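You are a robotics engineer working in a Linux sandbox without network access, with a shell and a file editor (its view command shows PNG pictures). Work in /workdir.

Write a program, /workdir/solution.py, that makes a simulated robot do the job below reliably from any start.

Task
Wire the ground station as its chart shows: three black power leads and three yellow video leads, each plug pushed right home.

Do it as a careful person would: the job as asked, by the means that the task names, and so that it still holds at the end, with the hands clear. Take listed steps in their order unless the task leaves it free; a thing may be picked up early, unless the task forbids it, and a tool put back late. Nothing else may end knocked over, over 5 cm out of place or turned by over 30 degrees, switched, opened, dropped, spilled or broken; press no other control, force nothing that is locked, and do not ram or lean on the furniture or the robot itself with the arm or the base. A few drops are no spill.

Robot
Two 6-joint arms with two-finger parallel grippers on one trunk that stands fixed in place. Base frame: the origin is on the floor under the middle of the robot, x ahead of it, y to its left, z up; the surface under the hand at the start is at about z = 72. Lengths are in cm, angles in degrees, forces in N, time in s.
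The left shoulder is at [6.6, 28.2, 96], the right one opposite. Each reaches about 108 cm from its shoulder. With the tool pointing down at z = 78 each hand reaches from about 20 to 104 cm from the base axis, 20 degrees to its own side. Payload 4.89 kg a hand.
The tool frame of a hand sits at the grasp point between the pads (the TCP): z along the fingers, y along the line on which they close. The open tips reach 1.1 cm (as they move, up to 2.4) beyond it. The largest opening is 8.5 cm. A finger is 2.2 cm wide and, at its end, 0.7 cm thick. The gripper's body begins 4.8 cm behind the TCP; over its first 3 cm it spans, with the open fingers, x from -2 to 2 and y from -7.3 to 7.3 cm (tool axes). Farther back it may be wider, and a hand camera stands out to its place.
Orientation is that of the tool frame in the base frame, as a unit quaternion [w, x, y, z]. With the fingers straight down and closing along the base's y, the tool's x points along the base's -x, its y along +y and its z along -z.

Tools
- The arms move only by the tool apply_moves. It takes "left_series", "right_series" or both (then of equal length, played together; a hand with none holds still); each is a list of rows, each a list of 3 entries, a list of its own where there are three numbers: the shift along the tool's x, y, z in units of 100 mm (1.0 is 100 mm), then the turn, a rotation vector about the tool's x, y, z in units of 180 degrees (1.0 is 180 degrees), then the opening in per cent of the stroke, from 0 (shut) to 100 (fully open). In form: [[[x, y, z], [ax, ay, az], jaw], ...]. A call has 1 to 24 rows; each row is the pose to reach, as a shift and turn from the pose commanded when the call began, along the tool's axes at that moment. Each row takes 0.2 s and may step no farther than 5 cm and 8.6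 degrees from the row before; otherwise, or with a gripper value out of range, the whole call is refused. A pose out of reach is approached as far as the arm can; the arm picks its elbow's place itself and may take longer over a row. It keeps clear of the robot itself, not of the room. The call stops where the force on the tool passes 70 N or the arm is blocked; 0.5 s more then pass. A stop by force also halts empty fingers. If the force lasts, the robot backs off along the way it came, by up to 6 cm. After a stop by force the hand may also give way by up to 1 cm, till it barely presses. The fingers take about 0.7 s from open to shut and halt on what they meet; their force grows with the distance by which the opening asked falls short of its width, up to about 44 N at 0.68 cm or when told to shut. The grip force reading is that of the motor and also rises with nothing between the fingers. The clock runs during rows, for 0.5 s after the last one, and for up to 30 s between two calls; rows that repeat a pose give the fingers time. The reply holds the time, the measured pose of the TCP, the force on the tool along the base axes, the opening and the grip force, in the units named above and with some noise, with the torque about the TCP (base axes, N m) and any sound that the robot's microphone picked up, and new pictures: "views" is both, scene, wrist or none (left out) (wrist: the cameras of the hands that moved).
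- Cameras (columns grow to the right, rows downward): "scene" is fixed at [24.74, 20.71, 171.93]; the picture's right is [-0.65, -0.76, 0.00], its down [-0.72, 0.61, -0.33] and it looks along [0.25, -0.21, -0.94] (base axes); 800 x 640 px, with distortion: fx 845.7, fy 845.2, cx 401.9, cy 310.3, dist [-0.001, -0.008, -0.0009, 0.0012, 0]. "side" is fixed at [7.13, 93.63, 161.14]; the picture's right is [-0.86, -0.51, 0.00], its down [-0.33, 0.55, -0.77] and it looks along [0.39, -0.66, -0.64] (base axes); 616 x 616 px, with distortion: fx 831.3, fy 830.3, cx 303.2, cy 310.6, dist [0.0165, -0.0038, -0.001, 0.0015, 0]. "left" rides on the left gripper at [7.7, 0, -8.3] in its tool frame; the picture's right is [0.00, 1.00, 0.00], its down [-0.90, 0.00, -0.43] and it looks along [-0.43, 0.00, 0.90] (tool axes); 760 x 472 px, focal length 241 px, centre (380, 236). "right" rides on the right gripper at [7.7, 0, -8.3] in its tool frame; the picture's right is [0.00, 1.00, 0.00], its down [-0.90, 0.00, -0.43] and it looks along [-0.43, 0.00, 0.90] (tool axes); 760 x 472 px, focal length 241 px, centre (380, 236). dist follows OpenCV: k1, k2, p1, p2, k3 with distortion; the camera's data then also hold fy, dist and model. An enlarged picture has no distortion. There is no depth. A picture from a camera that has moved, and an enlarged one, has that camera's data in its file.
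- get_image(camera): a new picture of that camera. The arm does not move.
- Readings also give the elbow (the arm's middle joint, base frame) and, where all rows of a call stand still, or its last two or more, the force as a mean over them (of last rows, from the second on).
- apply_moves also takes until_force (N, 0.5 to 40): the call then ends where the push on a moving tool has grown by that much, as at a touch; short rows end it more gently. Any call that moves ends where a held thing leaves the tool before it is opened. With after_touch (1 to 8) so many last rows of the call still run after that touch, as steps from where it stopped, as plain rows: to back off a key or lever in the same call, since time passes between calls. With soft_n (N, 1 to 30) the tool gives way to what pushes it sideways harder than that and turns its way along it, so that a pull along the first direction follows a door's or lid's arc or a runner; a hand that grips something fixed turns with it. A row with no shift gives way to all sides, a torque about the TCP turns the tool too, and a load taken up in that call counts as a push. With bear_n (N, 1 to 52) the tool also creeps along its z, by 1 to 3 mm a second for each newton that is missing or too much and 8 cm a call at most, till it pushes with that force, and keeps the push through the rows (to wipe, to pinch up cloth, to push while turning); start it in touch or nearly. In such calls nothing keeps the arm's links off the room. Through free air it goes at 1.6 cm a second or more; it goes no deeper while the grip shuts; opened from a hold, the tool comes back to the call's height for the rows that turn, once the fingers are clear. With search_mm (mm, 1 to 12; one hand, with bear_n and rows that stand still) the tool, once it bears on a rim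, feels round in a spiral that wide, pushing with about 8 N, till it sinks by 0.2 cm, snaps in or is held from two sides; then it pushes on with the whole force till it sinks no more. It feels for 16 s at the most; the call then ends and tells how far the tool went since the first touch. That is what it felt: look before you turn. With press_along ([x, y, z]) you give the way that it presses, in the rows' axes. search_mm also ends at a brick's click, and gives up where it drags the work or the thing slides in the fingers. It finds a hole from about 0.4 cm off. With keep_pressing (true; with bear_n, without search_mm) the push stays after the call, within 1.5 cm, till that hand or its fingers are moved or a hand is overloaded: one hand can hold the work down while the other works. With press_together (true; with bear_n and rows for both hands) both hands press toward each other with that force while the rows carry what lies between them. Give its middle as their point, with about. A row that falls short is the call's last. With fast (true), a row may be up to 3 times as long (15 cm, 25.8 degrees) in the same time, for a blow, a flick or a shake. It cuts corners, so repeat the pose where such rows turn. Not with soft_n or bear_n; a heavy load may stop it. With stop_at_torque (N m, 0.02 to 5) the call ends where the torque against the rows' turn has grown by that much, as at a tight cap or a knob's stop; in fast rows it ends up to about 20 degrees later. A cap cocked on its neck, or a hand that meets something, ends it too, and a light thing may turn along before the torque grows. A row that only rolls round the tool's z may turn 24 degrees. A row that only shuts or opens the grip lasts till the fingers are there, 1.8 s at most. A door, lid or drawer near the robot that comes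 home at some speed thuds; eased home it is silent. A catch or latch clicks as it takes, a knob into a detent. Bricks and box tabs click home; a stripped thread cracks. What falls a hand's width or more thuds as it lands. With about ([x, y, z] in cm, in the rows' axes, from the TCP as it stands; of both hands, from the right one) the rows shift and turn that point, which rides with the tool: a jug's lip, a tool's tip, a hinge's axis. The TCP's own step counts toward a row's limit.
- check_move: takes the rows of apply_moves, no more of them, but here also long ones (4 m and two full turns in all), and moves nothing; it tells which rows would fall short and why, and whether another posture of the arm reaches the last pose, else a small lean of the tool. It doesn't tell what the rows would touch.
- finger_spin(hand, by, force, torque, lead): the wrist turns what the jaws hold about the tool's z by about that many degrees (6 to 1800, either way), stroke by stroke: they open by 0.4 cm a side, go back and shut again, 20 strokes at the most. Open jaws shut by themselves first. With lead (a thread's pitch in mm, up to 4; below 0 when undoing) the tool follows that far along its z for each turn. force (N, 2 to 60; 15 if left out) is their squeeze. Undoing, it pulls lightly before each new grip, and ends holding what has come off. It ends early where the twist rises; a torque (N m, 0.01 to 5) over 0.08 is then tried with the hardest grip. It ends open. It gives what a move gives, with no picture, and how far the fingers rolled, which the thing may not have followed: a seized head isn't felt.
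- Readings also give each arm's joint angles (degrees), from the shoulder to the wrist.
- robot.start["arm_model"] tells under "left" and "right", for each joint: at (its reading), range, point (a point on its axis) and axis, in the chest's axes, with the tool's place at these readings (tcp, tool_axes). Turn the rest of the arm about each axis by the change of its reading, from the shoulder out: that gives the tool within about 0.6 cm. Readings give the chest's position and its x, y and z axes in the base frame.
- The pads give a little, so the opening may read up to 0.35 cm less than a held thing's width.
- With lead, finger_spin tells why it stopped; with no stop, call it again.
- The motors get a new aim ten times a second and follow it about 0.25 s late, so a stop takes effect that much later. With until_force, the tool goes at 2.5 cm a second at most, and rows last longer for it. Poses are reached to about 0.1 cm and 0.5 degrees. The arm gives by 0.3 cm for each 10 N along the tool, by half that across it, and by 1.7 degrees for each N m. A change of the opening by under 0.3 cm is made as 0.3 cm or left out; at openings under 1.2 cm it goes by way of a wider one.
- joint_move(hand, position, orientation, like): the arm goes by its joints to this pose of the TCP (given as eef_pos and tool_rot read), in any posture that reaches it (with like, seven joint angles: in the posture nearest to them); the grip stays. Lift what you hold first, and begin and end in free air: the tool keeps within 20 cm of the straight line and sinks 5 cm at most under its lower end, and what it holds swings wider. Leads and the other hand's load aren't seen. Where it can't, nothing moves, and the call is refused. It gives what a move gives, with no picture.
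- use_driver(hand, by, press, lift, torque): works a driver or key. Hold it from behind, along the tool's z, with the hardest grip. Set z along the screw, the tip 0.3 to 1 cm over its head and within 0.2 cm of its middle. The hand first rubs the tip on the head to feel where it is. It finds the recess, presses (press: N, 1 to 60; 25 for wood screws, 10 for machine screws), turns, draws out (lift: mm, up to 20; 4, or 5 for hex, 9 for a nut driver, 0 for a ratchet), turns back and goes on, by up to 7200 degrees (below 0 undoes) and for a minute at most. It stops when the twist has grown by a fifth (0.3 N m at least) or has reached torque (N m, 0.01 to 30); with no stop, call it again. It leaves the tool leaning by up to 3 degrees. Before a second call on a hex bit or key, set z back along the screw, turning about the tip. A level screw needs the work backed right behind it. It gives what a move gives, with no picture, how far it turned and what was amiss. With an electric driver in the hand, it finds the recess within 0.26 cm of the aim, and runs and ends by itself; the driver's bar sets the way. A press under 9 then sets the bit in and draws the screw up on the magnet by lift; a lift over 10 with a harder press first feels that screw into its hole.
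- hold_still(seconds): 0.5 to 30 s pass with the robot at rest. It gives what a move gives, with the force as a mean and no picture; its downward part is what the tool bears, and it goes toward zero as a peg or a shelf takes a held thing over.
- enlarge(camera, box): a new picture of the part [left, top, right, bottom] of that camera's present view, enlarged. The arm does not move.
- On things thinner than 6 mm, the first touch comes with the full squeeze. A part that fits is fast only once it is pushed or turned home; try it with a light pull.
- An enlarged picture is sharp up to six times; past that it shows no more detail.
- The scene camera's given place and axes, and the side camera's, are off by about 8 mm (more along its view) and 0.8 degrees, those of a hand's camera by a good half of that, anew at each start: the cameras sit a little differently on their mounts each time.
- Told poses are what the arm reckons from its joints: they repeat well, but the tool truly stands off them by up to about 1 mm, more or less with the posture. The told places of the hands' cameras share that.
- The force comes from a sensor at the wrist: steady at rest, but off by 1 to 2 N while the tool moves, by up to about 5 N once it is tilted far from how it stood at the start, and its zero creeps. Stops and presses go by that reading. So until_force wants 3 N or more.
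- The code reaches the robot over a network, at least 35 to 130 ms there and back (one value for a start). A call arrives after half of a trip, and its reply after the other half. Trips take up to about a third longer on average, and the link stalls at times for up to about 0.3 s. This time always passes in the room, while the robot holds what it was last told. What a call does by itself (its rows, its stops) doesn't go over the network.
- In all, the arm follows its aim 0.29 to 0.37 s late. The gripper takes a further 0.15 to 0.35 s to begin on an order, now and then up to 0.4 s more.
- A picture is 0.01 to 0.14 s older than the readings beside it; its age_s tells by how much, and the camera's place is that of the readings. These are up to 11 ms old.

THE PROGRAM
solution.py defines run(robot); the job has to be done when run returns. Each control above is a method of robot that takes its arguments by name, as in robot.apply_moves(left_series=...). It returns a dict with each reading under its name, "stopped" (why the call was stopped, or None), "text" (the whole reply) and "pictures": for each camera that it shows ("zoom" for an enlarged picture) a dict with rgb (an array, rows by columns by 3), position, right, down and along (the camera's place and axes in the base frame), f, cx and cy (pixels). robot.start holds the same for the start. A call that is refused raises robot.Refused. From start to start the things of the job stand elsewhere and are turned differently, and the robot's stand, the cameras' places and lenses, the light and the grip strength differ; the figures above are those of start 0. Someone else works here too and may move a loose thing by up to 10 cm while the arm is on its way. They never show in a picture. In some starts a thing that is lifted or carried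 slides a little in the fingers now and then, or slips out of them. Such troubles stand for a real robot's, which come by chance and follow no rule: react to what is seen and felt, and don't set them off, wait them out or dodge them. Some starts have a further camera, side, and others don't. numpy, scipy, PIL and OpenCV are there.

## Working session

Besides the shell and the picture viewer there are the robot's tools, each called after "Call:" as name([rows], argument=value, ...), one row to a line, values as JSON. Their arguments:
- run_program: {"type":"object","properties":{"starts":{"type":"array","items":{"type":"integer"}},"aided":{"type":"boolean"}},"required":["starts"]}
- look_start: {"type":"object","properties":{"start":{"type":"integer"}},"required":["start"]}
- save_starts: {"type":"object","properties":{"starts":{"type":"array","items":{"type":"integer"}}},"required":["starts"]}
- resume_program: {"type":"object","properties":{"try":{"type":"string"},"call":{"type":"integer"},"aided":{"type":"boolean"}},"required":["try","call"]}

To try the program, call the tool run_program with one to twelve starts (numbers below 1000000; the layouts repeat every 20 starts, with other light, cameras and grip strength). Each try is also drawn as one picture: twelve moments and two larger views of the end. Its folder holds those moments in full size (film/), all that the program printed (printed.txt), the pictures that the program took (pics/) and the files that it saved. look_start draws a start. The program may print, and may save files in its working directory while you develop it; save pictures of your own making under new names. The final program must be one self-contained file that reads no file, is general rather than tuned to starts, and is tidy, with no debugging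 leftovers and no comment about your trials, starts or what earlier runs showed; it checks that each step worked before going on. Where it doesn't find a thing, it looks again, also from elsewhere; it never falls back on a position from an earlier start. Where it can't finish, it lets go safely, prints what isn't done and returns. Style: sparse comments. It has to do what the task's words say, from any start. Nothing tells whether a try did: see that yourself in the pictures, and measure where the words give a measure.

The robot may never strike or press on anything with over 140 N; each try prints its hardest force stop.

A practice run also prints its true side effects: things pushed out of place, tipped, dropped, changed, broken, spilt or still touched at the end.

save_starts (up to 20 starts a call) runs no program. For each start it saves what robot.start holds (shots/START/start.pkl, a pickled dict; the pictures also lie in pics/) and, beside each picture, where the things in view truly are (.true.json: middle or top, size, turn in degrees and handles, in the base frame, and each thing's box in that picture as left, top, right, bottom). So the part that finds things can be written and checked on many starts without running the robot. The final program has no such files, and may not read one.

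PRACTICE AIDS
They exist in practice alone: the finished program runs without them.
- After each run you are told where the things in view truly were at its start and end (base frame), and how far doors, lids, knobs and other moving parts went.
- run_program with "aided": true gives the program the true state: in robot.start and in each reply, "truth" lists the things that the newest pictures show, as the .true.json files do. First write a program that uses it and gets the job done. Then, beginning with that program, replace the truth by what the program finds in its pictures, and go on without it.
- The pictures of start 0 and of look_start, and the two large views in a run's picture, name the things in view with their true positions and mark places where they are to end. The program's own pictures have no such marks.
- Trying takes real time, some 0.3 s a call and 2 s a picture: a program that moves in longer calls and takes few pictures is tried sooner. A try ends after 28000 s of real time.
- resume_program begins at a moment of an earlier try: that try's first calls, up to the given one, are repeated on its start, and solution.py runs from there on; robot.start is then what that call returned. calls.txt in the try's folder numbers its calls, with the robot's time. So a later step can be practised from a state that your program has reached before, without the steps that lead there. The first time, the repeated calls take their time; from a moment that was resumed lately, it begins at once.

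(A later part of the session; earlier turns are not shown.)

```bash
cd /workdir && ls && cat dev/chk28.py
```

```text
__pycache__
dev
pics
runs
shots
solution.py
start0
import sys,glob; sys.path.insert(0,'dev')
from common import *
exec(''.join(open('dev/parts/'+f).read() for f in('a_head.py','b_view.py','c_board.py','c_plug.py')))
# hub 9 V place and the video lead missing from the truth list
R={48300:((60.4,-0.5),0),7162:((70.4,-0.5),1),90545:((70.4,4.5),1),31427:((65.4,-5.5),2),66810:((65.4,-0.5),2),255073:((70.4,9.5),2),812358:((60.4,4.5),1),4099:((70.4,-0.5),1),530771:((55.4,-0.5),0),19946:((60.4,9.5),1),70317:((65.4,9.5),1),640884:((55.4,4.5),2)}
ims=[];names=[];ends=[]
for s,(o,k) in R.items():
    B=Frame([*o,75.4],0); pics=sorted(glob.glob(f'runs/028_start{s}/pics/*_zoom.png'))
    for nm in WIRING[k][1:3]:
        p=B.at(*SOCKETS[nm]); best=None
        for f in pics[::-1]:
            j=json.load(open(f[:-4]+'.json')); v=View({**j,'rgb':np.zeros((472,760,3))})
            if np.linalg.norm(v.place-p)<30 and (p-v.place)@v.axes[:,2]>3 and v.inside(v.project(np.array([p,p+2.6*UP])),25).all() and v.project(p)[1]<400: best=f; break
        v=View(loadpic(best)); u=v.project(p+1.3*UP).astype(int); w=int(v.focal[0]*3.2/np.linalg.norm(v.place-p))
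        im=v.rgb.copy(); cv2.drawMarker(im,tuple(v.project(p).astype(int).tolist()),(255,0,255),cv2.MARKER_CROSS,8,1)
        ims.append(cv2.resize(im[max(u[1]-w,0):u[1]+w,max(u[0]-w,0):u[0]+w],(300,300),interpolation=cv2.INTER_CUBIC)); names.append(f'{s} {nm} {best[-12:-9]}/{pics[-1][-12:-9]}')
    ends.append(cv2.imread(sorted(glob.glob(f'runs/028_start{s}/film/*'))[-1])[:,:,::-1])
tile(ims,6,300,300,names=names); tile(ends,3,640,400,names=list(R),out='dev/m1.png')
```

```bash
cd /workdir && sed -n 1,420p solution.py
```

```text
"""Wires the ground station with two hands.

Each lead is lifted off the table, both of its plugs are taken in the air as
they hang, and the plugs are then pushed home one after the other.
"""
from collections import Counter, namedtuple

import cv2
import numpy as np
from scipy import ndimage
from scipy.optimize import least_squares
from scipy.spatial.transform import Rotation

HANDS = ("left", "right")
SIDE = {"left": 1, "right": -1}
OTHER = {"left": "right", "right": "left"}
UP = np.array([0.0, 0.0, 1.0])

# Board frame: origin at the hub's 9 V socket, x to the back, y to the left.
SOCKETS = {
    "red VIDEO": (5.2, 21.0), "red 9 V": (0.2, 21.0),
    "blue VIDEO": (5.2, 13.0), "blue 5 V": (0.2, 13.0),
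    "IN A": (6.3, 4.8), "IN B": (6.3, 0.0), "OUT": (6.3, -4.8),
    "hub 5 V": (0.0, 4.8), "hub 9 V": (0.0, 0.0), "hub 12 V": (0.0, -4.8),
    "monitor VIDEO": (0.4, -13.5), "monitor 12 V": (0.4, -19.5),
}
# The chart, back row first. Each hand seats the plug on its side; `trail` is where the slack goes.
Lead = namedtuple("Lead", "kind left right first trail")
WIRING = (
    Lead("video", "blue VIDEO", "IN A", "right", 4.5),
    Lead("video", "red VIDEO", "IN B", "right", 4.5),
    Lead("video", "OUT", "monitor VIDEO", "left", -2.0),
    Lead("power", "blue 5 V", "hub 5 V", "right", -2.0),
    Lead("power", "red 9 V", "hub 9 V", "right", -2.0),
    Lead("power", "hub 12 V", "monitor 12 V", "left", -2.0),
)
BOXES = {"red": (-3.2, 8.4, 18.0, 24.0), "blue": (-3.2, 8.4, 10.0, 16.0),
         "yellow": (3.2, 8.5, -7.2, 7.2)}
TABLE_Z = 72.0
PANEL_HEIGHT = 3.4
BOARD_FRONT = -4.5

PLUG_RADIUS, BODY, RELIEF = 0.6, 2.6, 1.1
PIN = {"video": 1.3, "power": 0.9}

FINGER_CORNER = np.array([1.1, 0.0, 2.4])
STROKE = 8.5
PUSH = 36
ROWS = 24
CAMERA_PLACE = np.array([7.75, 0.0, -8.3])
CAMERA_AXES = np.array([[0.0, 1.0, 0.0], [-0.902, 0.0, -0.431], [-0.431, 0.0, 0.902]]).T
CAMERA_SIZE = np.array([760.0, 472.0])
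CAMERA_FOCAL = 241.3
PIXEL_OFFSET = 0.5


class Trouble(Exception):
    """A step did not work."""


class OutOfReach(Trouble):
    """An arm did not get to its goal."""


def unit(v):
    v = np.asarray(v, float)
    return v / np.linalg.norm(v, axis=-1, keepdims=True)


def turn(vector):
    return Rotation.from_rotvec(vector).as_matrix()


def about_z(degrees):
    return turn(UP * np.radians(degrees))


def angle_between(a, b):
    return np.degrees(np.arccos(np.clip(unit(a) @ unit(b), -1, 1)))


def tool_axes(yaw, lean, axis=-UP):
    """The tool leans off `axis` to its camera's side, which at yaw 0 faces the robot."""
    out = about_z(yaw) @ [-1.0, 0.0, 0.0]
    out = unit(out - axis * (axis @ out))
    c, s = np.cos(np.radians(lean)), np.sin(np.radians(lean))
    x, z = axis * s + out * c, axis * c - out * s
    return np.stack([x, np.cross(z, x), z], 1)


def yaw_of(axes):
    return np.degrees(np.arctan2(-axes[0, 1], axes[1, 1]))


class View:
    def __init__(self, picture, mount=None):
        self.rgb = np.asarray(picture["rgb"])
        self.told_place = np.array(picture["position"], float)
        self.told_axes = np.stack([picture[k] for k in ("right", "down", "along")], 1).astype(float)
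        self.focal = np.array([picture["f"], picture.get("fy", picture["f"])])
        self.centre = np.array([picture["cx"], picture["cy"]])
        self.dist = picture.get("dist")
        self.set_mount(np.zeros(6) if mount is None else mount)

    def set_mount(self, mount):
        self.place = self.told_place + self.told_axes @ mount[:3]
        self.axes = self.told_axes @ turn(mount[3:])

    def project(self, points):
        q = (np.asarray(points) - self.place) @ self.axes
        xy = q[..., :2] / np.maximum(q[..., 2:], 1e-3)
        if self.dist is not None:
            k1, k2, p1, p2, k3 = self.dist
            x, y = xy[..., 0], xy[..., 1]
            r2 = np.minimum(x * x + y * y, 1.5)
            k = 1 + r2 * (k1 + r2 * (k2 + r2 * k3))
            xy = np.stack([x * k + 2 * p1 * x * y + p2 * (r2 + 2 * x * x),
                           y * k + p1 * (r2 + 2 * y * y) + 2 * p2 * x * y], -1)
        return xy * self.focal + self.centre - PIXEL_OFFSET

    def ray(self, pixel):
        return unit(self.axes @ np.append((pixel + PIXEL_OFFSET - self.centre) / self.focal, 1.0))

    def inside(self, pixels, margin=0):
        h, w = self.rgb.shape[:2]
        u, v = pixels[..., 0], pixels[..., 1]
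        return (u >= margin) & (u <= w - 1 - margin) & (v >= margin) & (v <= h - 1 - margin)

    def warp(self, points):
        """Colours at a 2-d grid of points in space, and which of them are in the picture."""
        uv = np.clip(self.project(points), -10, 1e4).astype(np.float32)
        image = cv2.remap(self.rgb, uv[..., 0], uv[..., 1], cv2.INTER_LINEAR, borderMode=cv2.BORDER_REPLICATE)
        return image.astype(np.float32), self.inside(uv)


class Frame:
    def __init__(self, origin, yaw):
        self.origin, self.yaw = np.array(origin, float), float(yaw)
        self.axes = about_z(yaw)

    def at(self, x, y, z=0.0):
        return self.origin + np.stack(np.broadcast_arrays(x, y, z), -1) @ self.axes.T

    def local(self, point):
        return (point - self.origin) @ self.axes

    def grid(self, xs, ys, z=0.0):
        return self.at(xs[:, None], ys[None, :], z)


def blur(image, sigma):
    return cv2.GaussianBlur(image, (0, 0), sigma)


def disc(radius):
    n = int(radius)
    return (np.hypot(*np.mgrid[-n:n + 1, -n:n + 1]) <= radius).astype(np.uint8)


def line_field(image, coarsest, spread, faint):
    """Sharp edges as complex numbers at twice their normals' angle, so that light and dark sides count alike."""
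    down, right = np.gradient(image - blur(image, coarsest))
    slope = right + 1j * down
    lines = slope ** 2 / (np.abs(slope) ** 2 + faint ** 2)
    return blur(lines.real, spread) + 1j * blur(lines.imag, spread)


def peak(score):
    """Place of a map's maximum, to a fraction of a cell."""
    i, j = np.unravel_index(np.argmax(score), score.shape)
    place = np.array([i, j], float)
    for k, line, n in ((0, score[:, j], i), (1, score[i], j)):
        if 0 < n < len(line) - 1:
            a, b, c = line[n - 1:n + 2]
            place[k] += 0.5 * (a - c) / min(a - 2 * b + c, -1e-12)
    return place


def hues(image):
    r, g, b = np.moveaxis(image, -1, 0)
    top = image.max(-1) + 15.0
    return {"red": np.clip((r - np.maximum(g, b)) / top * 4 - 0.8, 0, 1),
            "blue": np.clip((b - np.maximum(r, g)) / top * 6 - 0.6, 0, 1),
            "yellow": np.clip((np.minimum(r, g * 1.15) - b) / top * 5 - 1.5, 0, 1)
            * np.clip((g / (r + 5) - 0.58) * 10, 0, 1)}


def guess_board(views):
    cell = 0.5
    xs, ys = np.arange(15, 115, cell), np.arange(-70, 70, cell)
    points = Frame([0, 0, TABLE_Z + PANEL_HEIGHT], 0).grid(xs, ys)
    maps = dict.fromkeys(BOXES, 0)
    for view in views:
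        image, seen = view.warp(points)
        for colour, amount in hues(image).items():
            maps[colour] = maps[colour] + amount * seen / len(views)
    span = np.arange(-30, 30.1, cell)
    best = (-np.inf, None)
    for yaw in range(-45, 46, 3):
        local = Frame([0, 0, 0], -yaw).grid(span, span)
        score = 0
        for colour, (x0, x1, y0, y1) in BOXES.items():
            outside = np.maximum(np.maximum(x0 - local[..., 0], local[..., 0] - x1),
                                 np.maximum(y0 - local[..., 1], local[..., 1] - y1))
            box, rim = outside < 0, (outside > 1) & (outside < 4)
            kernel = (box / box.sum() - rim / rim.sum()).astype(np.float32)
            match = cv2.filter2D(maps[colour].astype(np.float32), -1, kernel, borderType=cv2.BORDER_CONSTANT)
            score = score + np.sqrt(np.maximum(match, 0)) / len(BOXES)
        if score.max() > best[0]:
            i, j = peak(score)
            best = (score.max(), Frame([xs[0] + i * cell, ys[0] + j * cell, TABLE_Z + PANEL_HEIGHT], yaw))
    return best


def ring_map(view, frame, x, y, reach, cell):
    """How much of the pattern round each place near (x, y) is a ring of a socket's size."""
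    pad = int(np.ceil(1.15 / cell))
    n = int(np.ceil(reach / cell))
    span = np.arange(-n - pad, n + pad + 1) * cell
    image, seen = view.warp(frame.grid(x + span, y + span))
    image = blur(np.log(image + 25), 0.06 / cell)
    gx, gy = (g / cell for g in np.gradient(image, axis=(0, 1)))
    energy = (gx * gx + gy * gy).mean(-1)
    dx, dy = np.mgrid[-pad:pad + 1, -pad:pad + 1] * cell
    radius = np.maximum(np.hypot(dx, dy), cell)
    round_part = total = 0
    for r in np.arange(0.62, 0.96, 0.08):
        ring = np.exp(-0.5 * ((radius - r) / 0.05) ** 2)
        ring /= ring.sum()
        outward = cv2.filter2D(gx, -1, ring * dx / radius) + cv2.filter2D(gy, -1, ring * dy / radius)
        round_part = round_part + (outward ** 2).mean(-1)
        total = total + cv2.filter2D(energy, -1, ring) + 0.01
    whole = ndimage.minimum_filter(seen, 2 * pad - 1)
    return (round_part / total * whole)[pad:-pad, pad:-pad]


def find_socket(view, frame, name, reach=0.5):
    cell = 0.04
    x, y = SOCKETS[name]
    score = ring_map(view, frame, x, y, reach, cell)
    offset = (peak(score) - len(score) // 2) * cell
    if score.max() < 0.4 or np.abs(offset).max() > reach - cell:
        return None
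    return frame.at(x + offset[0], y + offset[1])


def settle_board(view, frame, reach=2.5, swing=4):
    """Shifts and turns the frame to where the rings of all sockets agree."""
    cell = 0.1
    places = np.array(list(SOCKETS.values()))
    maps = [ndimage.maximum_filter(ring_map(view, frame, x, y, reach + 2, cell) ** 2, 3) for x, y in places]
    n, middle = int(reach / cell), len(maps[0]) // 2
    best = (-np.inf, None)
    for yaw in np.arange(-swing, swing + 0.1, 0.5):
        shifts = np.rint((places @ about_z(yaw)[:2, :2].T - places) / cell).astype(int) + middle
        score = blur(sum(m[i - n:i + n + 1, j - n:j + n + 1] for m, (i, j) in zip(maps, shifts)), 1)
        if score.max() > best[0]:
            best = (score.max(), Frame(frame.at(*(peak(score) - n) * cell), frame.yaw + yaw))
    return best[1]


def sight_sockets(view, frame, reach=0.5):
    found = {name: find_socket(view, frame, name, reach) for name in SOCKETS}
    return {name: view.project(p) for name, p in found.items() if p is not None}


def calibrate(views, sightings, frame):
    """Fits the board's frame and the hand camera's true mount to the sighted sockets."""
    def errors(v):
        board = Frame(v[:3], v[3])
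        out = []
        for view, seen in zip(views, sightings):
            view.set_mount(v[4:])
            for name, pixel in seen.items():
                out.append((view.project(board.at(*SOCKETS[name])) - pixel) * 241 / view.focal[0])
        return np.concatenate(out + [v[4:7] * 0.8, v[7:] * 50])

    start = np.concatenate([frame.origin, [frame.yaw], np.zeros(6)])
    fit = least_squares(errors, start, loss="soft_l1", f_scale=0.5, x_scale="jac")
    misfit = np.median(np.abs(errors(fit.x)[:-6]))
    return Frame(fit.x[:3], fit.x[3]), fit.x[4:], misfit


def outline_table():
    """A plug's outline: distance along it, radius, angle round it, end, and part."""
    rows = []
    for side, phi in enumerate((0.0, np.pi)):
        rows += [(s, PLUG_RADIUS, phi, 0, side) for s in np.linspace(-0.15, 0.25 - BODY, 7)]
        rows += [(-BODY - s, 0.4 - 0.12 * s, phi, 0, 2 + side) for s in (0.6, 0.8, 1.0)]
    for sign in (1, -1):
        rows += [(0.0, PLUG_RADIUS, np.arccos(sign * w), 1, 4) for w in (0.52, 0.64, 0.76)]
        rows += [(0.04 - BODY, 0.58, np.arccos(sign * 0.84), -1, 5)]
    return np.array(rows).T


ALONG, RADIUS, ROUND, END, PART = outline_table()
PART_MEAN = np.stack([(PART == k) / np.sum(PART == k) for k in range(6)], 1)
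# Weights of the two flanks, the two sides of the neck, the front rim, the rear rim and the pin.
WHOLE = np.array([0.17, 0.17, 0.11, 0.11, 0.22, 0.08, 0.14])
FRONT = np.array([0.1, 0.1, 0.0, 0.0, 0.8, 0.0, 0.0])
CORE = np.array([-0.45, -0.9, -1.3, -1.7, -2.2, -3.1])


def outline(shoulder, axis, eye):
    """Outline points and outward normals of plugs (n by 3) as seen from `eye`."""
    shoulder, axis = shoulder[:, None], axis[:, None]
    centre = shoulder + ALONG[:, None] * axis
    sight = unit(eye - centre)
    facing = np.sum(axis * sight, -1, keepdims=True)
    across = unit(np.cross(axis, sight))
    near, ahead = unit(sight - facing * axis), unit(axis - facing * sight)
    cos, sin = np.cos(ROUND)[:, None], (np.sin(ROUND) * END)[:, None]
    points = centre + RADIUS[:, None] * (cos * across - sin * np.sign(facing) * near)
    normals = cos * across * np.where(END[:, None] == 0, 1, np.abs(facing) + 0.05) + sin * ahead
    ray = unit(points - eye)
    return points, unit(normals - ray * np.sum(normals * ray, -1, keepdims=True))


class Sight:
    def __init__(self, view, kind):
        self.view = view
        image = blur(view.rgb.astype(np.float32), 0.6 + view.focal[0] / 1500)
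        red, green, blue = np.moveaxis(image, -1, 0)
        top = image.max(-1)
        if kind == "video":
            yellow = np.minimum(red, 1.2 * green) - blue
            glare = np.clip((green - 236) / 15, 0, 1) * np.clip((np.minimum(red, green) - blue - 12) / 20, 0, 1)
            self.level = np.maximum(yellow, 140 * glare)
            self.tone = self.level / (top + 12) / 0.25
            self.fill = np.clip((self.tone - 0.6) * 1.6, 0, 1)
            self.strong = 2.0
        else:
            self.level = -top
            self.tone = -np.log(top + 8) / 0.5
            self.fill = np.clip((0.72 - top / np.percentile(top, 90)) * 5, 0, 1)
            self.strong = -np.log(0.25 * np.percentile(top, 90) + 8) / 0.5

    def sample(self, layer, points):
        uv = self.view.project(points)
        values = ndimage.map_coordinates(layer, [uv[..., 1], uv[..., 0]], order=1, mode="nearest")
        return values, self.view.inside(uv)

    def contrast(self, points, normals, gap, core=-np.inf):
        """The step in tone across edges whose inner side is about as strong as `core`."""
        inner, seen = self.sample(self.tone, points - gap * normals)
        outer = self.sample(self.tone, points + gap * normals)[0]
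        return np.tanh(inner - outer) * seen * np.clip(1.6 + 1.4 * (inner - core), 0, 1)

    def score(self, shoulder, axis, gap=0.13, weight=WHOLE):
        """How well plugs at these poses match the picture, 1 at best."""
        shoulder, axis = np.broadcast_arrays(np.atleast_2d(shoulder), np.atleast_2d(axis))
        line = shoulder[:, None] + CORE[:, None] * axis[:, None]
        fill, seen = self.sample(self.fill, line)
        core = np.median(self.sample(self.tone, line)[0], -1, keepdims=True)
        parts = self.contrast(*outline(shoulder, axis, self.view.place), gap, np.minimum(core, self.strong)) @ PART_MEAN
        places = shoulder[:, None] + np.array([[0.45], [0.7]]) * axis[:, None]
        pin = np.tanh(core - self.sample(self.tone, places)[0])
        parts = np.hstack([parts, pin.max(-1, keepdims=True)])
        return np.exp(np.log(0.1 + 0.9 * np.maximum(parts, 0)) @ weight) * (fill * seen).mean(-1)

    def edges(self, plug, reach):
        """The outline, the distance from each point to the picture's edge, and its trust."""
        points, normals = (a[0] for a in outline(plug.shoulder[None], plug.axis[None], self.view.place))
        steps = np.linspace(-1, 1, 41) * (reach + 0.04)
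        line = points[:, None] + steps[:, None] * normals[:, None]
        drop, ratio = (-ndimage.gaussian_filter1d(self.sample(layer, line)[0], 1.5, order=1, mode="nearest")
                       for layer in (self.level, self.tone))
        best = np.argmax(ratio * np.exp(-0.5 * (steps / reach) ** 2), 1)
        near = np.maximum(drop, 0) ** 4 * (np.abs(np.arange(41) - best[:, None]) <= 5) + 1e-12
        shift = near @ steps / near.sum(1)
        trust = np.maximum(self.contrast(points + shift[:, None] * normals, normals, 0.09), 0)
        return points, normals, shift, trust


class ShadowSight(Sight):
    """Knows black plugs on the table by their edges and pins, as their shadows are as dark as they are."""

    def __init__(self, view):
        super().__init__(view, "power")
        scale = view.focal[0] * view.axes[2, 2] / (TABLE_Z + PLUG_RADIUS - view.place[2])
        top = view.rgb.max(-1)
        self.light = blur(np.log(top + 12.0), max(0.7, 0.03 * scale))
        self.lines = line_field(self.light, 0.2 * scale, 0.07 * scale, 0.6 / scale)
        self.bright = cv2.dilate(self.light, disc(0.15 * scale))
        self.dark = np.clip(np.percentile(self.light, 90) - cv2.erode(self.light, disc(0.15 * scale)), 0, 1.2)
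        shine = cv2.morphologyEx(top, cv2.MORPH_TOPHAT, disc(view.focal[0] / 115))
        self.glint = np.tanh(cv2.dilate(blur(shine / 40.0, 0.7), disc(view.focal[0] / 140)))

    def sharpness(self, points, normals):
        """How clearly there are sharp edges at these points, from -1 (crosswise) to 1."""
        way = unit(self.view.project(points + 0.1 * normals) - self.view.project(points)) @ [1, -1j]
        return (self.sample(self.lines, points)[0] * way ** 2).real

    def score(self, shoulder, axis):
        across = unit(np.cross(axis, self.view.place - shoulder))[:, None]

        def at(along, aside=0.0):
            along, aside = (v.reshape(-1, 1) for v in np.meshgrid(along, aside))
            return shoulder[:, None] + along * axis[:, None] + aside * across

        def read(layer, points):
            return self.sample(layer, points)[0]

        points, normals = outline(shoulder, axis, self.view.place)
        edges = self.sharpness(points, normals)
        step = np.tanh(2 * (read(self.light, points + 0.13 * normals) - read(self.light, points - 0.13 * normals)))
        body = read(self.light, at(np.linspace(-0.45, -2.2, 5), [-0.35, 0, 0.35])).reshape(-1, 3, 5)
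        pin = read(self.bright, at([0.3, 0.55, 0.75])).min(1)
        return (edges @ PART_MEAN @ [0.27, 0.27, 0.0, 0.0, 0.37, 0.5]
                + 0.18 * step @ PART_MEAN[:, 4]
                + 0.3 * self.sharpness(at([0.25, 0.45, 0.65], [-0.26, 0.26]), across).mean(1)
                + 0.26 * self.sharpness(at([PIN["power"]]), axis[:, None])[:, 0]
                + 0.4 * np.tanh(1.2 * (pin - np.median(body, (1, 2))))
                + 0.3 * read(self.glint, at([0.45, 0.7])).max(1)
                + 0.34 * read(self.dark, at([-4.0, -4.4])).min(1)
                - 0.2 * np.tanh(4 * body.std(2).mean(1)) - 1.0)


class Plug:
    """The middle of the body's front face, and the way the pin points."""
```

```bash
cd /workdir && sed -n 420,830p solution.py
```

```text
    """The middle of the body's front face, and the way the pin points."""

    def __init__(self, shoulder, axis, score=0.0):
        self.shoulder, self.axis, self.score = np.array(shoulder, float), unit(axis), score
        self.middle = self.at(-BODY / 2)

    def at(self, along):
        return self.shoulder + along * self.axis

    def overlaps(self, other):
        along = np.linspace(-0.3, -BODY, 5)[:, None]
        return np.linalg.norm(self.at(along)[:, None] - other.at(along), axis=-1).min() < 0.75

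    def carried(self, pose):
        return Plug(pose[0] + pose[1] @ self.shoulder, pose[1] @ self.axis, self.score)

    def within(self, pose):
        return Plug(pose[1].T @ (self.shoulder - pose[0]), pose[1].T @ self.axis, self.score)


def refine(plug, sights, shifts, swings, weight=WHOLE, reaches=(0.25, 0.18, 0.12, 0.08)):
    """Fits the outline to the pictures' edges, moving the plug only in the given ways."""
    shifts, swings = (np.reshape(v, (-1, 3)) for v in (shifts, swings))
    for reach in reaches:
        rows, gaps, trusts = [], [], []
        for sight in sights:
            points, normals, shift, trust = sight.edges(plug, reach)
            lever = (points - plug.shoulder) @ plug.axis
            rows.append(np.hstack([normals @ shifts.T, normals @ swings.T * lever[:, None]]))
            gaps.append(shift)
            trusts.append(trust * (PART_MEAN @ weight[:-1] > 0))
        rows, gaps, trusts = np.vstack(rows), np.hstack(gaps), np.hstack(trusts)
        step = np.zeros(rows.shape[1])
        for spread in (1.0, 0.5, 0.25, 0.15):
            w = trusts / (1 + ((rows @ step - gaps) / (spread * reach)) ** 2)
            step = np.linalg.solve((rows.T * w) @ rows + 0.05 * np.eye(len(step)), (rows.T * w) @ gaps)
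        plug = Plug(plug.shoulder + step[:len(shifts)] @ shifts, plug.axis + step[len(shifts):] @ swings)
    plug.score = float(np.mean([s.score(plug.shoulder, plug.axis, weight=weight)[0] for s in sights]))
    return plug


def best_matches(sights, middles, axes, count, apart):
    scores = np.array([np.mean([s.score(middles + axis * BODY / 2, axis, 0.19) for s in sights], 0) for axis in axes])
    best, found = scores.max(0), []
    while len(found) < count and best.size and best.max() > 0.3:
        i = np.argmax(best)
        axis = axes[np.argmax(scores[:, i])]
        found.append(Plug(middles[i] + axis * BODY / 2, axis))
        best[np.linalg.norm(middles - middles[i], axis=1) < apart] = 0
    return found


def hanging_plug(sights, middle, reach):
    span = np.arange(-reach, reach, 0.22)
    places = middle + np.stack(np.meshgrid(span, span, np.arange(-3.6, 6.2, 0.22)), -1).reshape(-1, 3)
    for sight in sights:
        for probe in np.array([[0, 0], [1, 0], [-1, 0], [0, 1], [0, -1]]) @ sight.view.axes.T[:2]:
            fill, seen = sight.sample(sight.fill, places + 0.3 * probe)
            places = places[fill * seen > 0.2]
    rating = 0
    for sight in sights:
        bars = []
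        for angle in range(0, 180, 30):
            across, along = (sight.view.axes @ about_z(angle)).T[:2]
            bars.append(sum(sight.contrast(places + step * along + side * PLUG_RADIUS, side, 0.27)
                            for side in (across, -across) for step in (-0.6, 0, 0.6)))
        rating = rating + np.max(bars, 0)
    places = places[np.argsort(-rating)[:1200]]
    best = None
    for rings in (((0, 1), (11, 6)), ((24, 10), (40, 14), (58, 18))):
        axes = [about_z(360 * i / n) @ turn([np.radians(tilt), 0, 0]) @ -UP for tilt, n in rings for i in range(n)]
        for rough in best_matches(sights, places, axes, 6, 0.5):
            plug = refine(rough, sights, np.eye(3), np.eye(3)[:2])
            if best is None or plug.score > best.score:
                best = plug
        if best is not None and best.score > 0.85:
            break
    return best


def lying_plugs(sight, places):
    cell = np.linalg.norm(places[1, 0] - places[0, 0])
    fill, seen = sight.sample(sight.fill, places)
    tone = sight.sample(sight.tone, places)[0].astype(np.float32)
    thick = cv2.erode(tone, disc(0.33 / cell)) - cv2.morphologyEx(tone, cv2.MORPH_OPEN, disc(1.6 / cell))
    ray = (places - sight.view.place) @ sight.view.axes
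    clear_of_fingers = ray[..., 1] < 0.06 * ray[..., 2]
    likely = seen & clear_of_fingers & (fill > 0.2) & (thick > 0.3)
    if not likely.any():
        return []
    across = np.angle(line_field(tone, 0.4 / cell, 0.5 / cell, 0.1)[likely])[:, None] / 2
    across = np.vstack([across + np.radians(way + swing) for way in (0, 180) for swing in (-14, 0, 14)])
    axes = unit(np.cos(across) * (places[1, 0] - places[0, 0]) - np.sin(across) * (places[0, 1] - places[0, 0]))
    middles = np.vstack([places[likely]] * 6)
    scores = sight.score(middles + axes * BODY / 2, axes)
    found = []
    while len(found) < 24 and scores.max() > -np.inf:
        i = np.argmax(scores)
        found.append(climb(sight, middles[i], axes[i]))
        scores[(np.linalg.norm(middles - middles[i], axis=1) < 0.55) & (axes @ axes[i] > 0)] = -np.inf
    plugs = []
    for plug in sorted(found, key=lambda p: -p.score):
        if plug.score > 0.45 and not any(plug.overlaps(p) for p in plugs):
            plugs.append(plug)
    return plugs


def climb(sight, middle, axis):
    ahead, aside, swing = np.mgrid[-1:2, -1:2, -1:2].reshape(3, -1, 1)
    for step in (0.14, 0.1, 0.06, 0.04):
        side = np.cross(UP, axis)
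        middles, axes = middle + step * (ahead * axis + aside * side), unit(axis + 0.8 * step * swing * side)
        scores = sight.score(middles + axes * BODY / 2, axes)
        middle, axis = middles[np.argmax(scores)], axes[np.argmax(scores)]
    return Plug(middle + axis * BODY / 2, axis, scores.max())


def crowding(plug, sights):
    """How much of the room that the fingers need is taken, to the left and right of a lying plug."""
    cell = 0.1
    along, across = np.mgrid[-30:31, -40:41] * cell
    places = plug.middle - 0.3 * UP + along[..., None] * plug.axis + across[..., None] * np.cross(UP, plug.axis)
    taken = 0
    for sight in sights:
        tone = sight.sample(sight.tone, places)[0].astype(np.float32)
        thin = cv2.morphologyEx(tone, cv2.MORPH_TOPHAT, disc(1.3 / cell))
        taken = np.maximum(taken, np.clip((thin - 1.2) * 1.5, 0, 1))
    return np.array([taken[(np.abs(along) < 1.3) & (np.abs(across - side) < 0.65)].mean() for side in (1.55, -1.55)])


def standing_gap(view, socket, kind):
    """How far a plug stands short of home, by the lit rim of its body; None if there is no plug."""
    if Sight(view, kind).score(socket + 0.05 * UP, -UP)[0] < 0.15:
        return None
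    toward = unit((view.place - socket) * [1, 1, 0])
    rim = np.array([about_z(a) @ toward for a in range(-40, 41, 5)]) * (PLUG_RADIUS - 0.04)
    gaps = np.arange(-0.5, 0.9, 0.02)
    image, _ = view.warp(socket + (BODY + gaps)[:, None, None] * UP + rim)
    light = blur(np.log(image.mean(-1) + 12), 1.5)
    step = np.median(light[8:] - light[:-8], 1)
    return gaps[4 + np.argmax(step)]


class Arms:
    """Moves the hands by poses in the base frame."""

    def __init__(self, robot):
        self.robot = robot
        self.reply = robot.start
        self.opening = {h: min(STROKE, self.width(h)) for h in HANDS}
        self.mount = {h: np.zeros(6) for h in HANDS}
        self.sounds = Counter()

    def call(self, control, **arguments):
        try:
            self.reply = getattr(self.robot, control)(**arguments)
        except self.robot.Refused as refusal:
            raise Trouble(refusal) from refusal
        self.sounds.update(s for s in ("snap", "pop") if s in str(self.reply.get("heard")))

    def pose(self, hand):
        w, x, y, z = self.reply[hand + "_tool_rot"]
        return np.array(self.reply[hand + "_eef_pos"], float), Rotation.from_quat([x, y, z, w]).as_matrix()

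    def width(self, hand):
        return self.reply[hand + "_gripper_width"]

    def row(self, hand, base, pose):
        shift = base[1].T @ (pose[0] - base[0]) / 10
        spin = Rotation.from_matrix(base[1].T @ pose[1]).as_rotvec() / np.pi
        return [shift.tolist(), spin.tolist(), float(np.clip(self.opening[hand] / STROKE * 100, 0, 100))]

    def play(self, tracks, **options):
        """Runs the hands through equally long lists of poses; False if that was stopped."""
        base = {h: self.pose(h) for h in tracks}
        length = len(next(iter(tracks.values())))
        for first in range(0, length, ROWS):
            part = {h: track[first:first + ROWS] for h, track in tracks.items()}
            series = {h + "_series": [self.row(h, base[h], pose) for pose in part[h]] for h in part}
            self.call("apply_moves", **series, **options)
            if self.reply["stopped"]:
                return False
            base = {h: part[h][-1] for h in part}
        return True

    def plan(self, goals, speed, gently=False):
        curves = {h: Curve([self.pose(h)] + list(poses), -60 * SIDE[h]) for h, poses in goals.items()}
        for count in range(ROWS if gently else 1, 400):
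            s = np.arange(count + 1) / count
            s = s - (1.0 if gently else 0.6) * np.sin(2 * np.pi * s) / (2 * np.pi)
            tracks = {h: [curve.at(t) for t in s] for h, curve in curves.items()}
            if all(small_steps(track, speed * 0.2) for track in tracks.values()):
                break
        return {h: track[1:] for h, track in tracks.items()}

    def move(self, goals, speed=22.0, gently=False):
        """Takes each hand through its list of poses, all in step; gently, so that nothing swings."""
        if not self.play(self.plan(goals, speed, gently)):
            raise Trouble(self.reply["stopped"])
        for hand, poses in goals.items():
            if np.linalg.norm(self.pose(hand)[0] - poses[-1][0]) > 1.5:
                raise OutOfReach(f"the {hand} hand fell short of its goal")

    def go(self, hand, *poses, speed=22.0, gently=False):
        self.move({hand: poses}, speed, gently)

    def unfold(self, hand, pose):
        x, y, z, w = Rotation.from_matrix(pose[1]).as_quat().tolist()
        self.call("joint_move", hand=hand, position=pose[0].tolist(), orientation=[w, x, y, z],
                  like=list(self.robot.start[hand + "_joint angles"]))

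    def feel(self, hand, pose, force, speed=3.0):
        """A slow move that ends at a touch; True if the way was free."""
        return self.play(self.plan({hand: [pose]}, speed), until_force=force)

    def shifted(self, hand, shift):
        place, axes = self.pose(hand)
        return place + shift, axes

    def press(self, hand, **options):
        pose = self.pose(hand)
        self.play({hand: [pose] * 6}, bear_n=PUSH, press_along=(pose[1].T @ -UP).tolist(), **options)

    def push_in(self, hand, rim, search):
        """Lets a pin find its hole, by light touches or a spiral, and pushes; True if it snapped in."""
        def entered():
            return self.pose(hand)[0][2] < rim - 0.24

        snaps, idle = self.sounds["snap"], self.reply[hand + "_force"][2]
        for _ in range(4):
            if not entered():
                self.feel(hand, self.shifted(hand, -0.8 * UP), 7)
        if not entered():
            self.press(hand, search_mm=search)
        if entered() and self.sounds["snap"] == snaps:
            self.press(hand)
            self.go(hand, self.shifted(hand, 0.018 * (self.reply[hand + "_force"][2] - idle) * UP))
        return self.sounds["snap"] > snaps

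    def grip(self, hand, opening):
        self.opening[hand] = opening
        self.play({hand: [self.pose(hand)]})

    def wait(self, seconds):
        self.call("hold_still", seconds=seconds)

    def look(self, camera):
        return View(self.robot.get_image(camera=camera)["pictures"][camera], self.mount.get(camera))

    def zoom(self, hand, point, factor):
        place, axes = self.pose(hand)
        q = (axes.T @ (point - place) - CAMERA_PLACE) @ CAMERA_AXES
        half = CAMERA_SIZE / 2 / factor
        middle = np.clip(CAMERA_SIZE / 2 + CAMERA_FOCAL * q[:2] / max(q[2], 1), half, CAMERA_SIZE - half)
        box = [int(round(v)) for v in (*(middle - half), *(middle + half))]
        return View(self.robot.enlarge(camera=hand, box=box)["pictures"]["zoom"], self.mount[hand])


class Curve:
    """Poses joined by straight lines; the yaw stays within a half turn of `middle`."""

    def __init__(self, poses, middle):
        self.places = [np.asarray(p, float) for p, _ in poses]
        self.yaws = [(yaw_of(axes) - middle + 180) % 360 - 180 + middle for _, axes in poses]
        self.tilts = [about_z(-yaw) @ axes for yaw, (_, axes) in zip(self.yaws, poses)]
        self.spins = [Rotation.from_matrix(a.T @ b).as_rotvec() for a, b in zip(self.tilts, self.tilts[1:])]

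    def at(self, t):
        t = np.clip(t, 0, 1) * len(self.spins)
        i = min(int(t), len(self.spins) - 1)
        t -= i
        yaw = self.yaws[i] + t * (self.yaws[i + 1] - self.yaws[i])
        return (self.places[i] + t * (self.places[i + 1] - self.places[i]),
                about_z(yaw) @ self.tilts[i] @ turn(self.spins[i] * t))


def small_steps(track, longest):
    least_trace = 1 + 2 * np.cos(np.radians(8.2))
    return all(np.linalg.norm(b[0] - a[0]) <= longest and np.sum(a[1] * b[1]) >= least_trace
               for a, b in zip(track, track[1:]))


def grasp(degrees):
    """A plug in the tool frame, fit for pushing in: at a slant to the fingers and clear of their tips."""
    axis = turn([0, np.radians(degrees), 0]) @ UP
    through = 1.88 * UP
    return Plug(through + axis * ((FINGER_CORNER - through) @ axis + 0.5), axis)


def slant(plug):
    return np.degrees(np.arctan2(plug.axis[0], plug.axis[2]))


GRASP = grasp(30)
PICKED = Plug([BODY / 2, 0.0, FINGER_CORNER[2] - 0.3], [1.0, 0.0, 0.0])
DROP = 34.0
HOME_GAP = 0.09
# Among cords the hand goes this slowly, so that it stops before a snagged one lifts its plugs.
CREEP = 1.6
SURVEY = ((0, 0, 16), (70, 10, 16), (45, 35, 16), (0, 35, 9), (-45, 35, 16), (-70, 10, 16))
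Choice = namedtuple("Choice", "merit plug room")


class Job:
    def __init__(self, robot):
        self.arms = Arms(robot)
        self.board = None
        self.boards = {}
        self.held = dict.fromkeys(HANDS)
        self.seated = set()
        self.missed = []

    def spot(self, aside=0.0, height=2.5):
        """Places round the point before the board where plugs are taken as they hang."""
        return self.board.at(-15, np.clip(-self.board.origin[1], -10, 10) + aside, height)

    def axes(self, hand, out, lean=0.0, axis=-UP):
        """Tool axes with the camera turned `out` degrees to the hand's own side."""
        return tool_axes(self.board.yaw - SIDE[hand] * out, lean, axis)

    def holding(self, hand, shoulder, out, plug=None, axis=-UP, back=0.0):
        """The pose that puts a plug in the hand at `shoulder`, pointing along `axis`."""
        plug = plug or self.held[hand] or GRASP
        axes = self.axes(hand, out, slant(plug), axis)
        return shoulder - axes @ (plug.shoulder + [0, 0, back]), axes

    def trailing(self, hand, place, out):
        """The pose that holds a plug near level, its cord hanging down from `place`.

        A sharper bend would leave a kink in the cord.
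        """
        plug = self.held[hand] or PICKED
        axes = self.axes(hand, out, slant(plug) - 67)
        return place - axes @ plug.at(-BODY - RELIEF) + 3.8 * self.axes(hand, out)[:, 0], axes

    def raised(self, hand, height):
        return self.arms.shifted(hand, UP * max(0.0, self.board.origin[2] + height - self.arms.pose(hand)[0][2]))

    def socket(self, hand, lead):
        return self.boards[hand].at(*SOCKETS[getattr(lead, hand)])

    def holds(self, hand):
        return self.arms.opening[hand] == 0 and self.arms.width(hand) > 0.2

    def park(self, *hands):
        goals = {}
        for hand in hands:
            home = self.board.at(-18, SIDE[hand] * 45, 30), self.axes(hand, 0)
            x, _, z = self.board.local(self.arms.pose(hand)[0])
            if x > -8 and z < 16 and self.seated:
                self.rise(hand, 18)
            if np.linalg.norm(self.arms.pose(hand)[0] - home[0]) > 2:
                goals[hand] = [self.raised(hand, 18), home]
        try:
            if goals:
                self.arms.move(goals)
        except OutOfReach:
            for hand, poses in goals.items():
                self.arms.unfold(hand, poses[-1])

    def rise(self, hand, height):
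        """Lifts the hand out of the cords, stepping aside if one of them holds it back."""
        arms = self.arms
        floor = arms.pose(hand)[0][2]
        for aside in (11, -18, 18, -11):
            if arms.feel(hand, self.raised(hand, height), 4, CREEP):
                return
            arms.go(hand, arms.shifted(hand, UP * max(-2.5, floor - arms.pose(hand)[0][2])), speed=8)
            arms.feel(hand, arms.shifted(hand, SIDE[hand] * aside * self.board.axes[:, 1]), 4.5)
        arms.go(hand, self.raised(hand, height), speed=8)

    def release(self, hand, opening):
        self.held[hand] = None
        self.arms.grip(hand, opening)
        self.arms.go(hand, self.arms.shifted(hand, -5.5 * self.arms.pose(hand)[1][:, 2]))

    def find_board(self):
        pictures = self.arms.robot.start["pictures"]
        score, self.board = guess_board([View(pictures[c]) for c in ("scene",) + HANDS])
        if score < 0.5:
            self.park(*HANDS)
            score, self.board = guess_board([self.arms.look(c) for c in ("scene",) + HANDS])
        self.park(*HANDS)
        for hand in HANDS:
            self.survey(hand)

    def survey(self, hand):
        """Measures the board and the camera's mount, in this hand's own reckoning."""
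        views, sightings = [], []
        for _ in range(3):
            for out, lean, distance in SURVEY:
                axes = self.axes(hand, out, lean)
                self.arms.go(hand, (self.board.at(1, SIDE[hand] * 2) - axes @ [5.2, 0, distance], axes))
                view = self.arms.look(hand)
                seen = sight_sockets(view, settle_board(view, self.board))
                if len(seen) >= 4:
                    views.append(view)
                    sightings.append(seen)
            if len(views) >= 4:
                board, mount, misfit = calibrate(views, sightings, self.board)
                if misfit < 0.4:
                    self.board = self.boards[hand] = board
                    self.arms.mount[hand] = mount
                    return self.park(hand)
            self.board = guess_board(views + [self.arms.look("scene")])[1]
        raise Trouble("the sockets were not found")

    def failures(self, plug):
        return sum(np.linalg.norm(plug.middle - p) < 1.2 for p in self.missed)

    def plugs_on_table(self, hand, kind, view, xs, ys):
```

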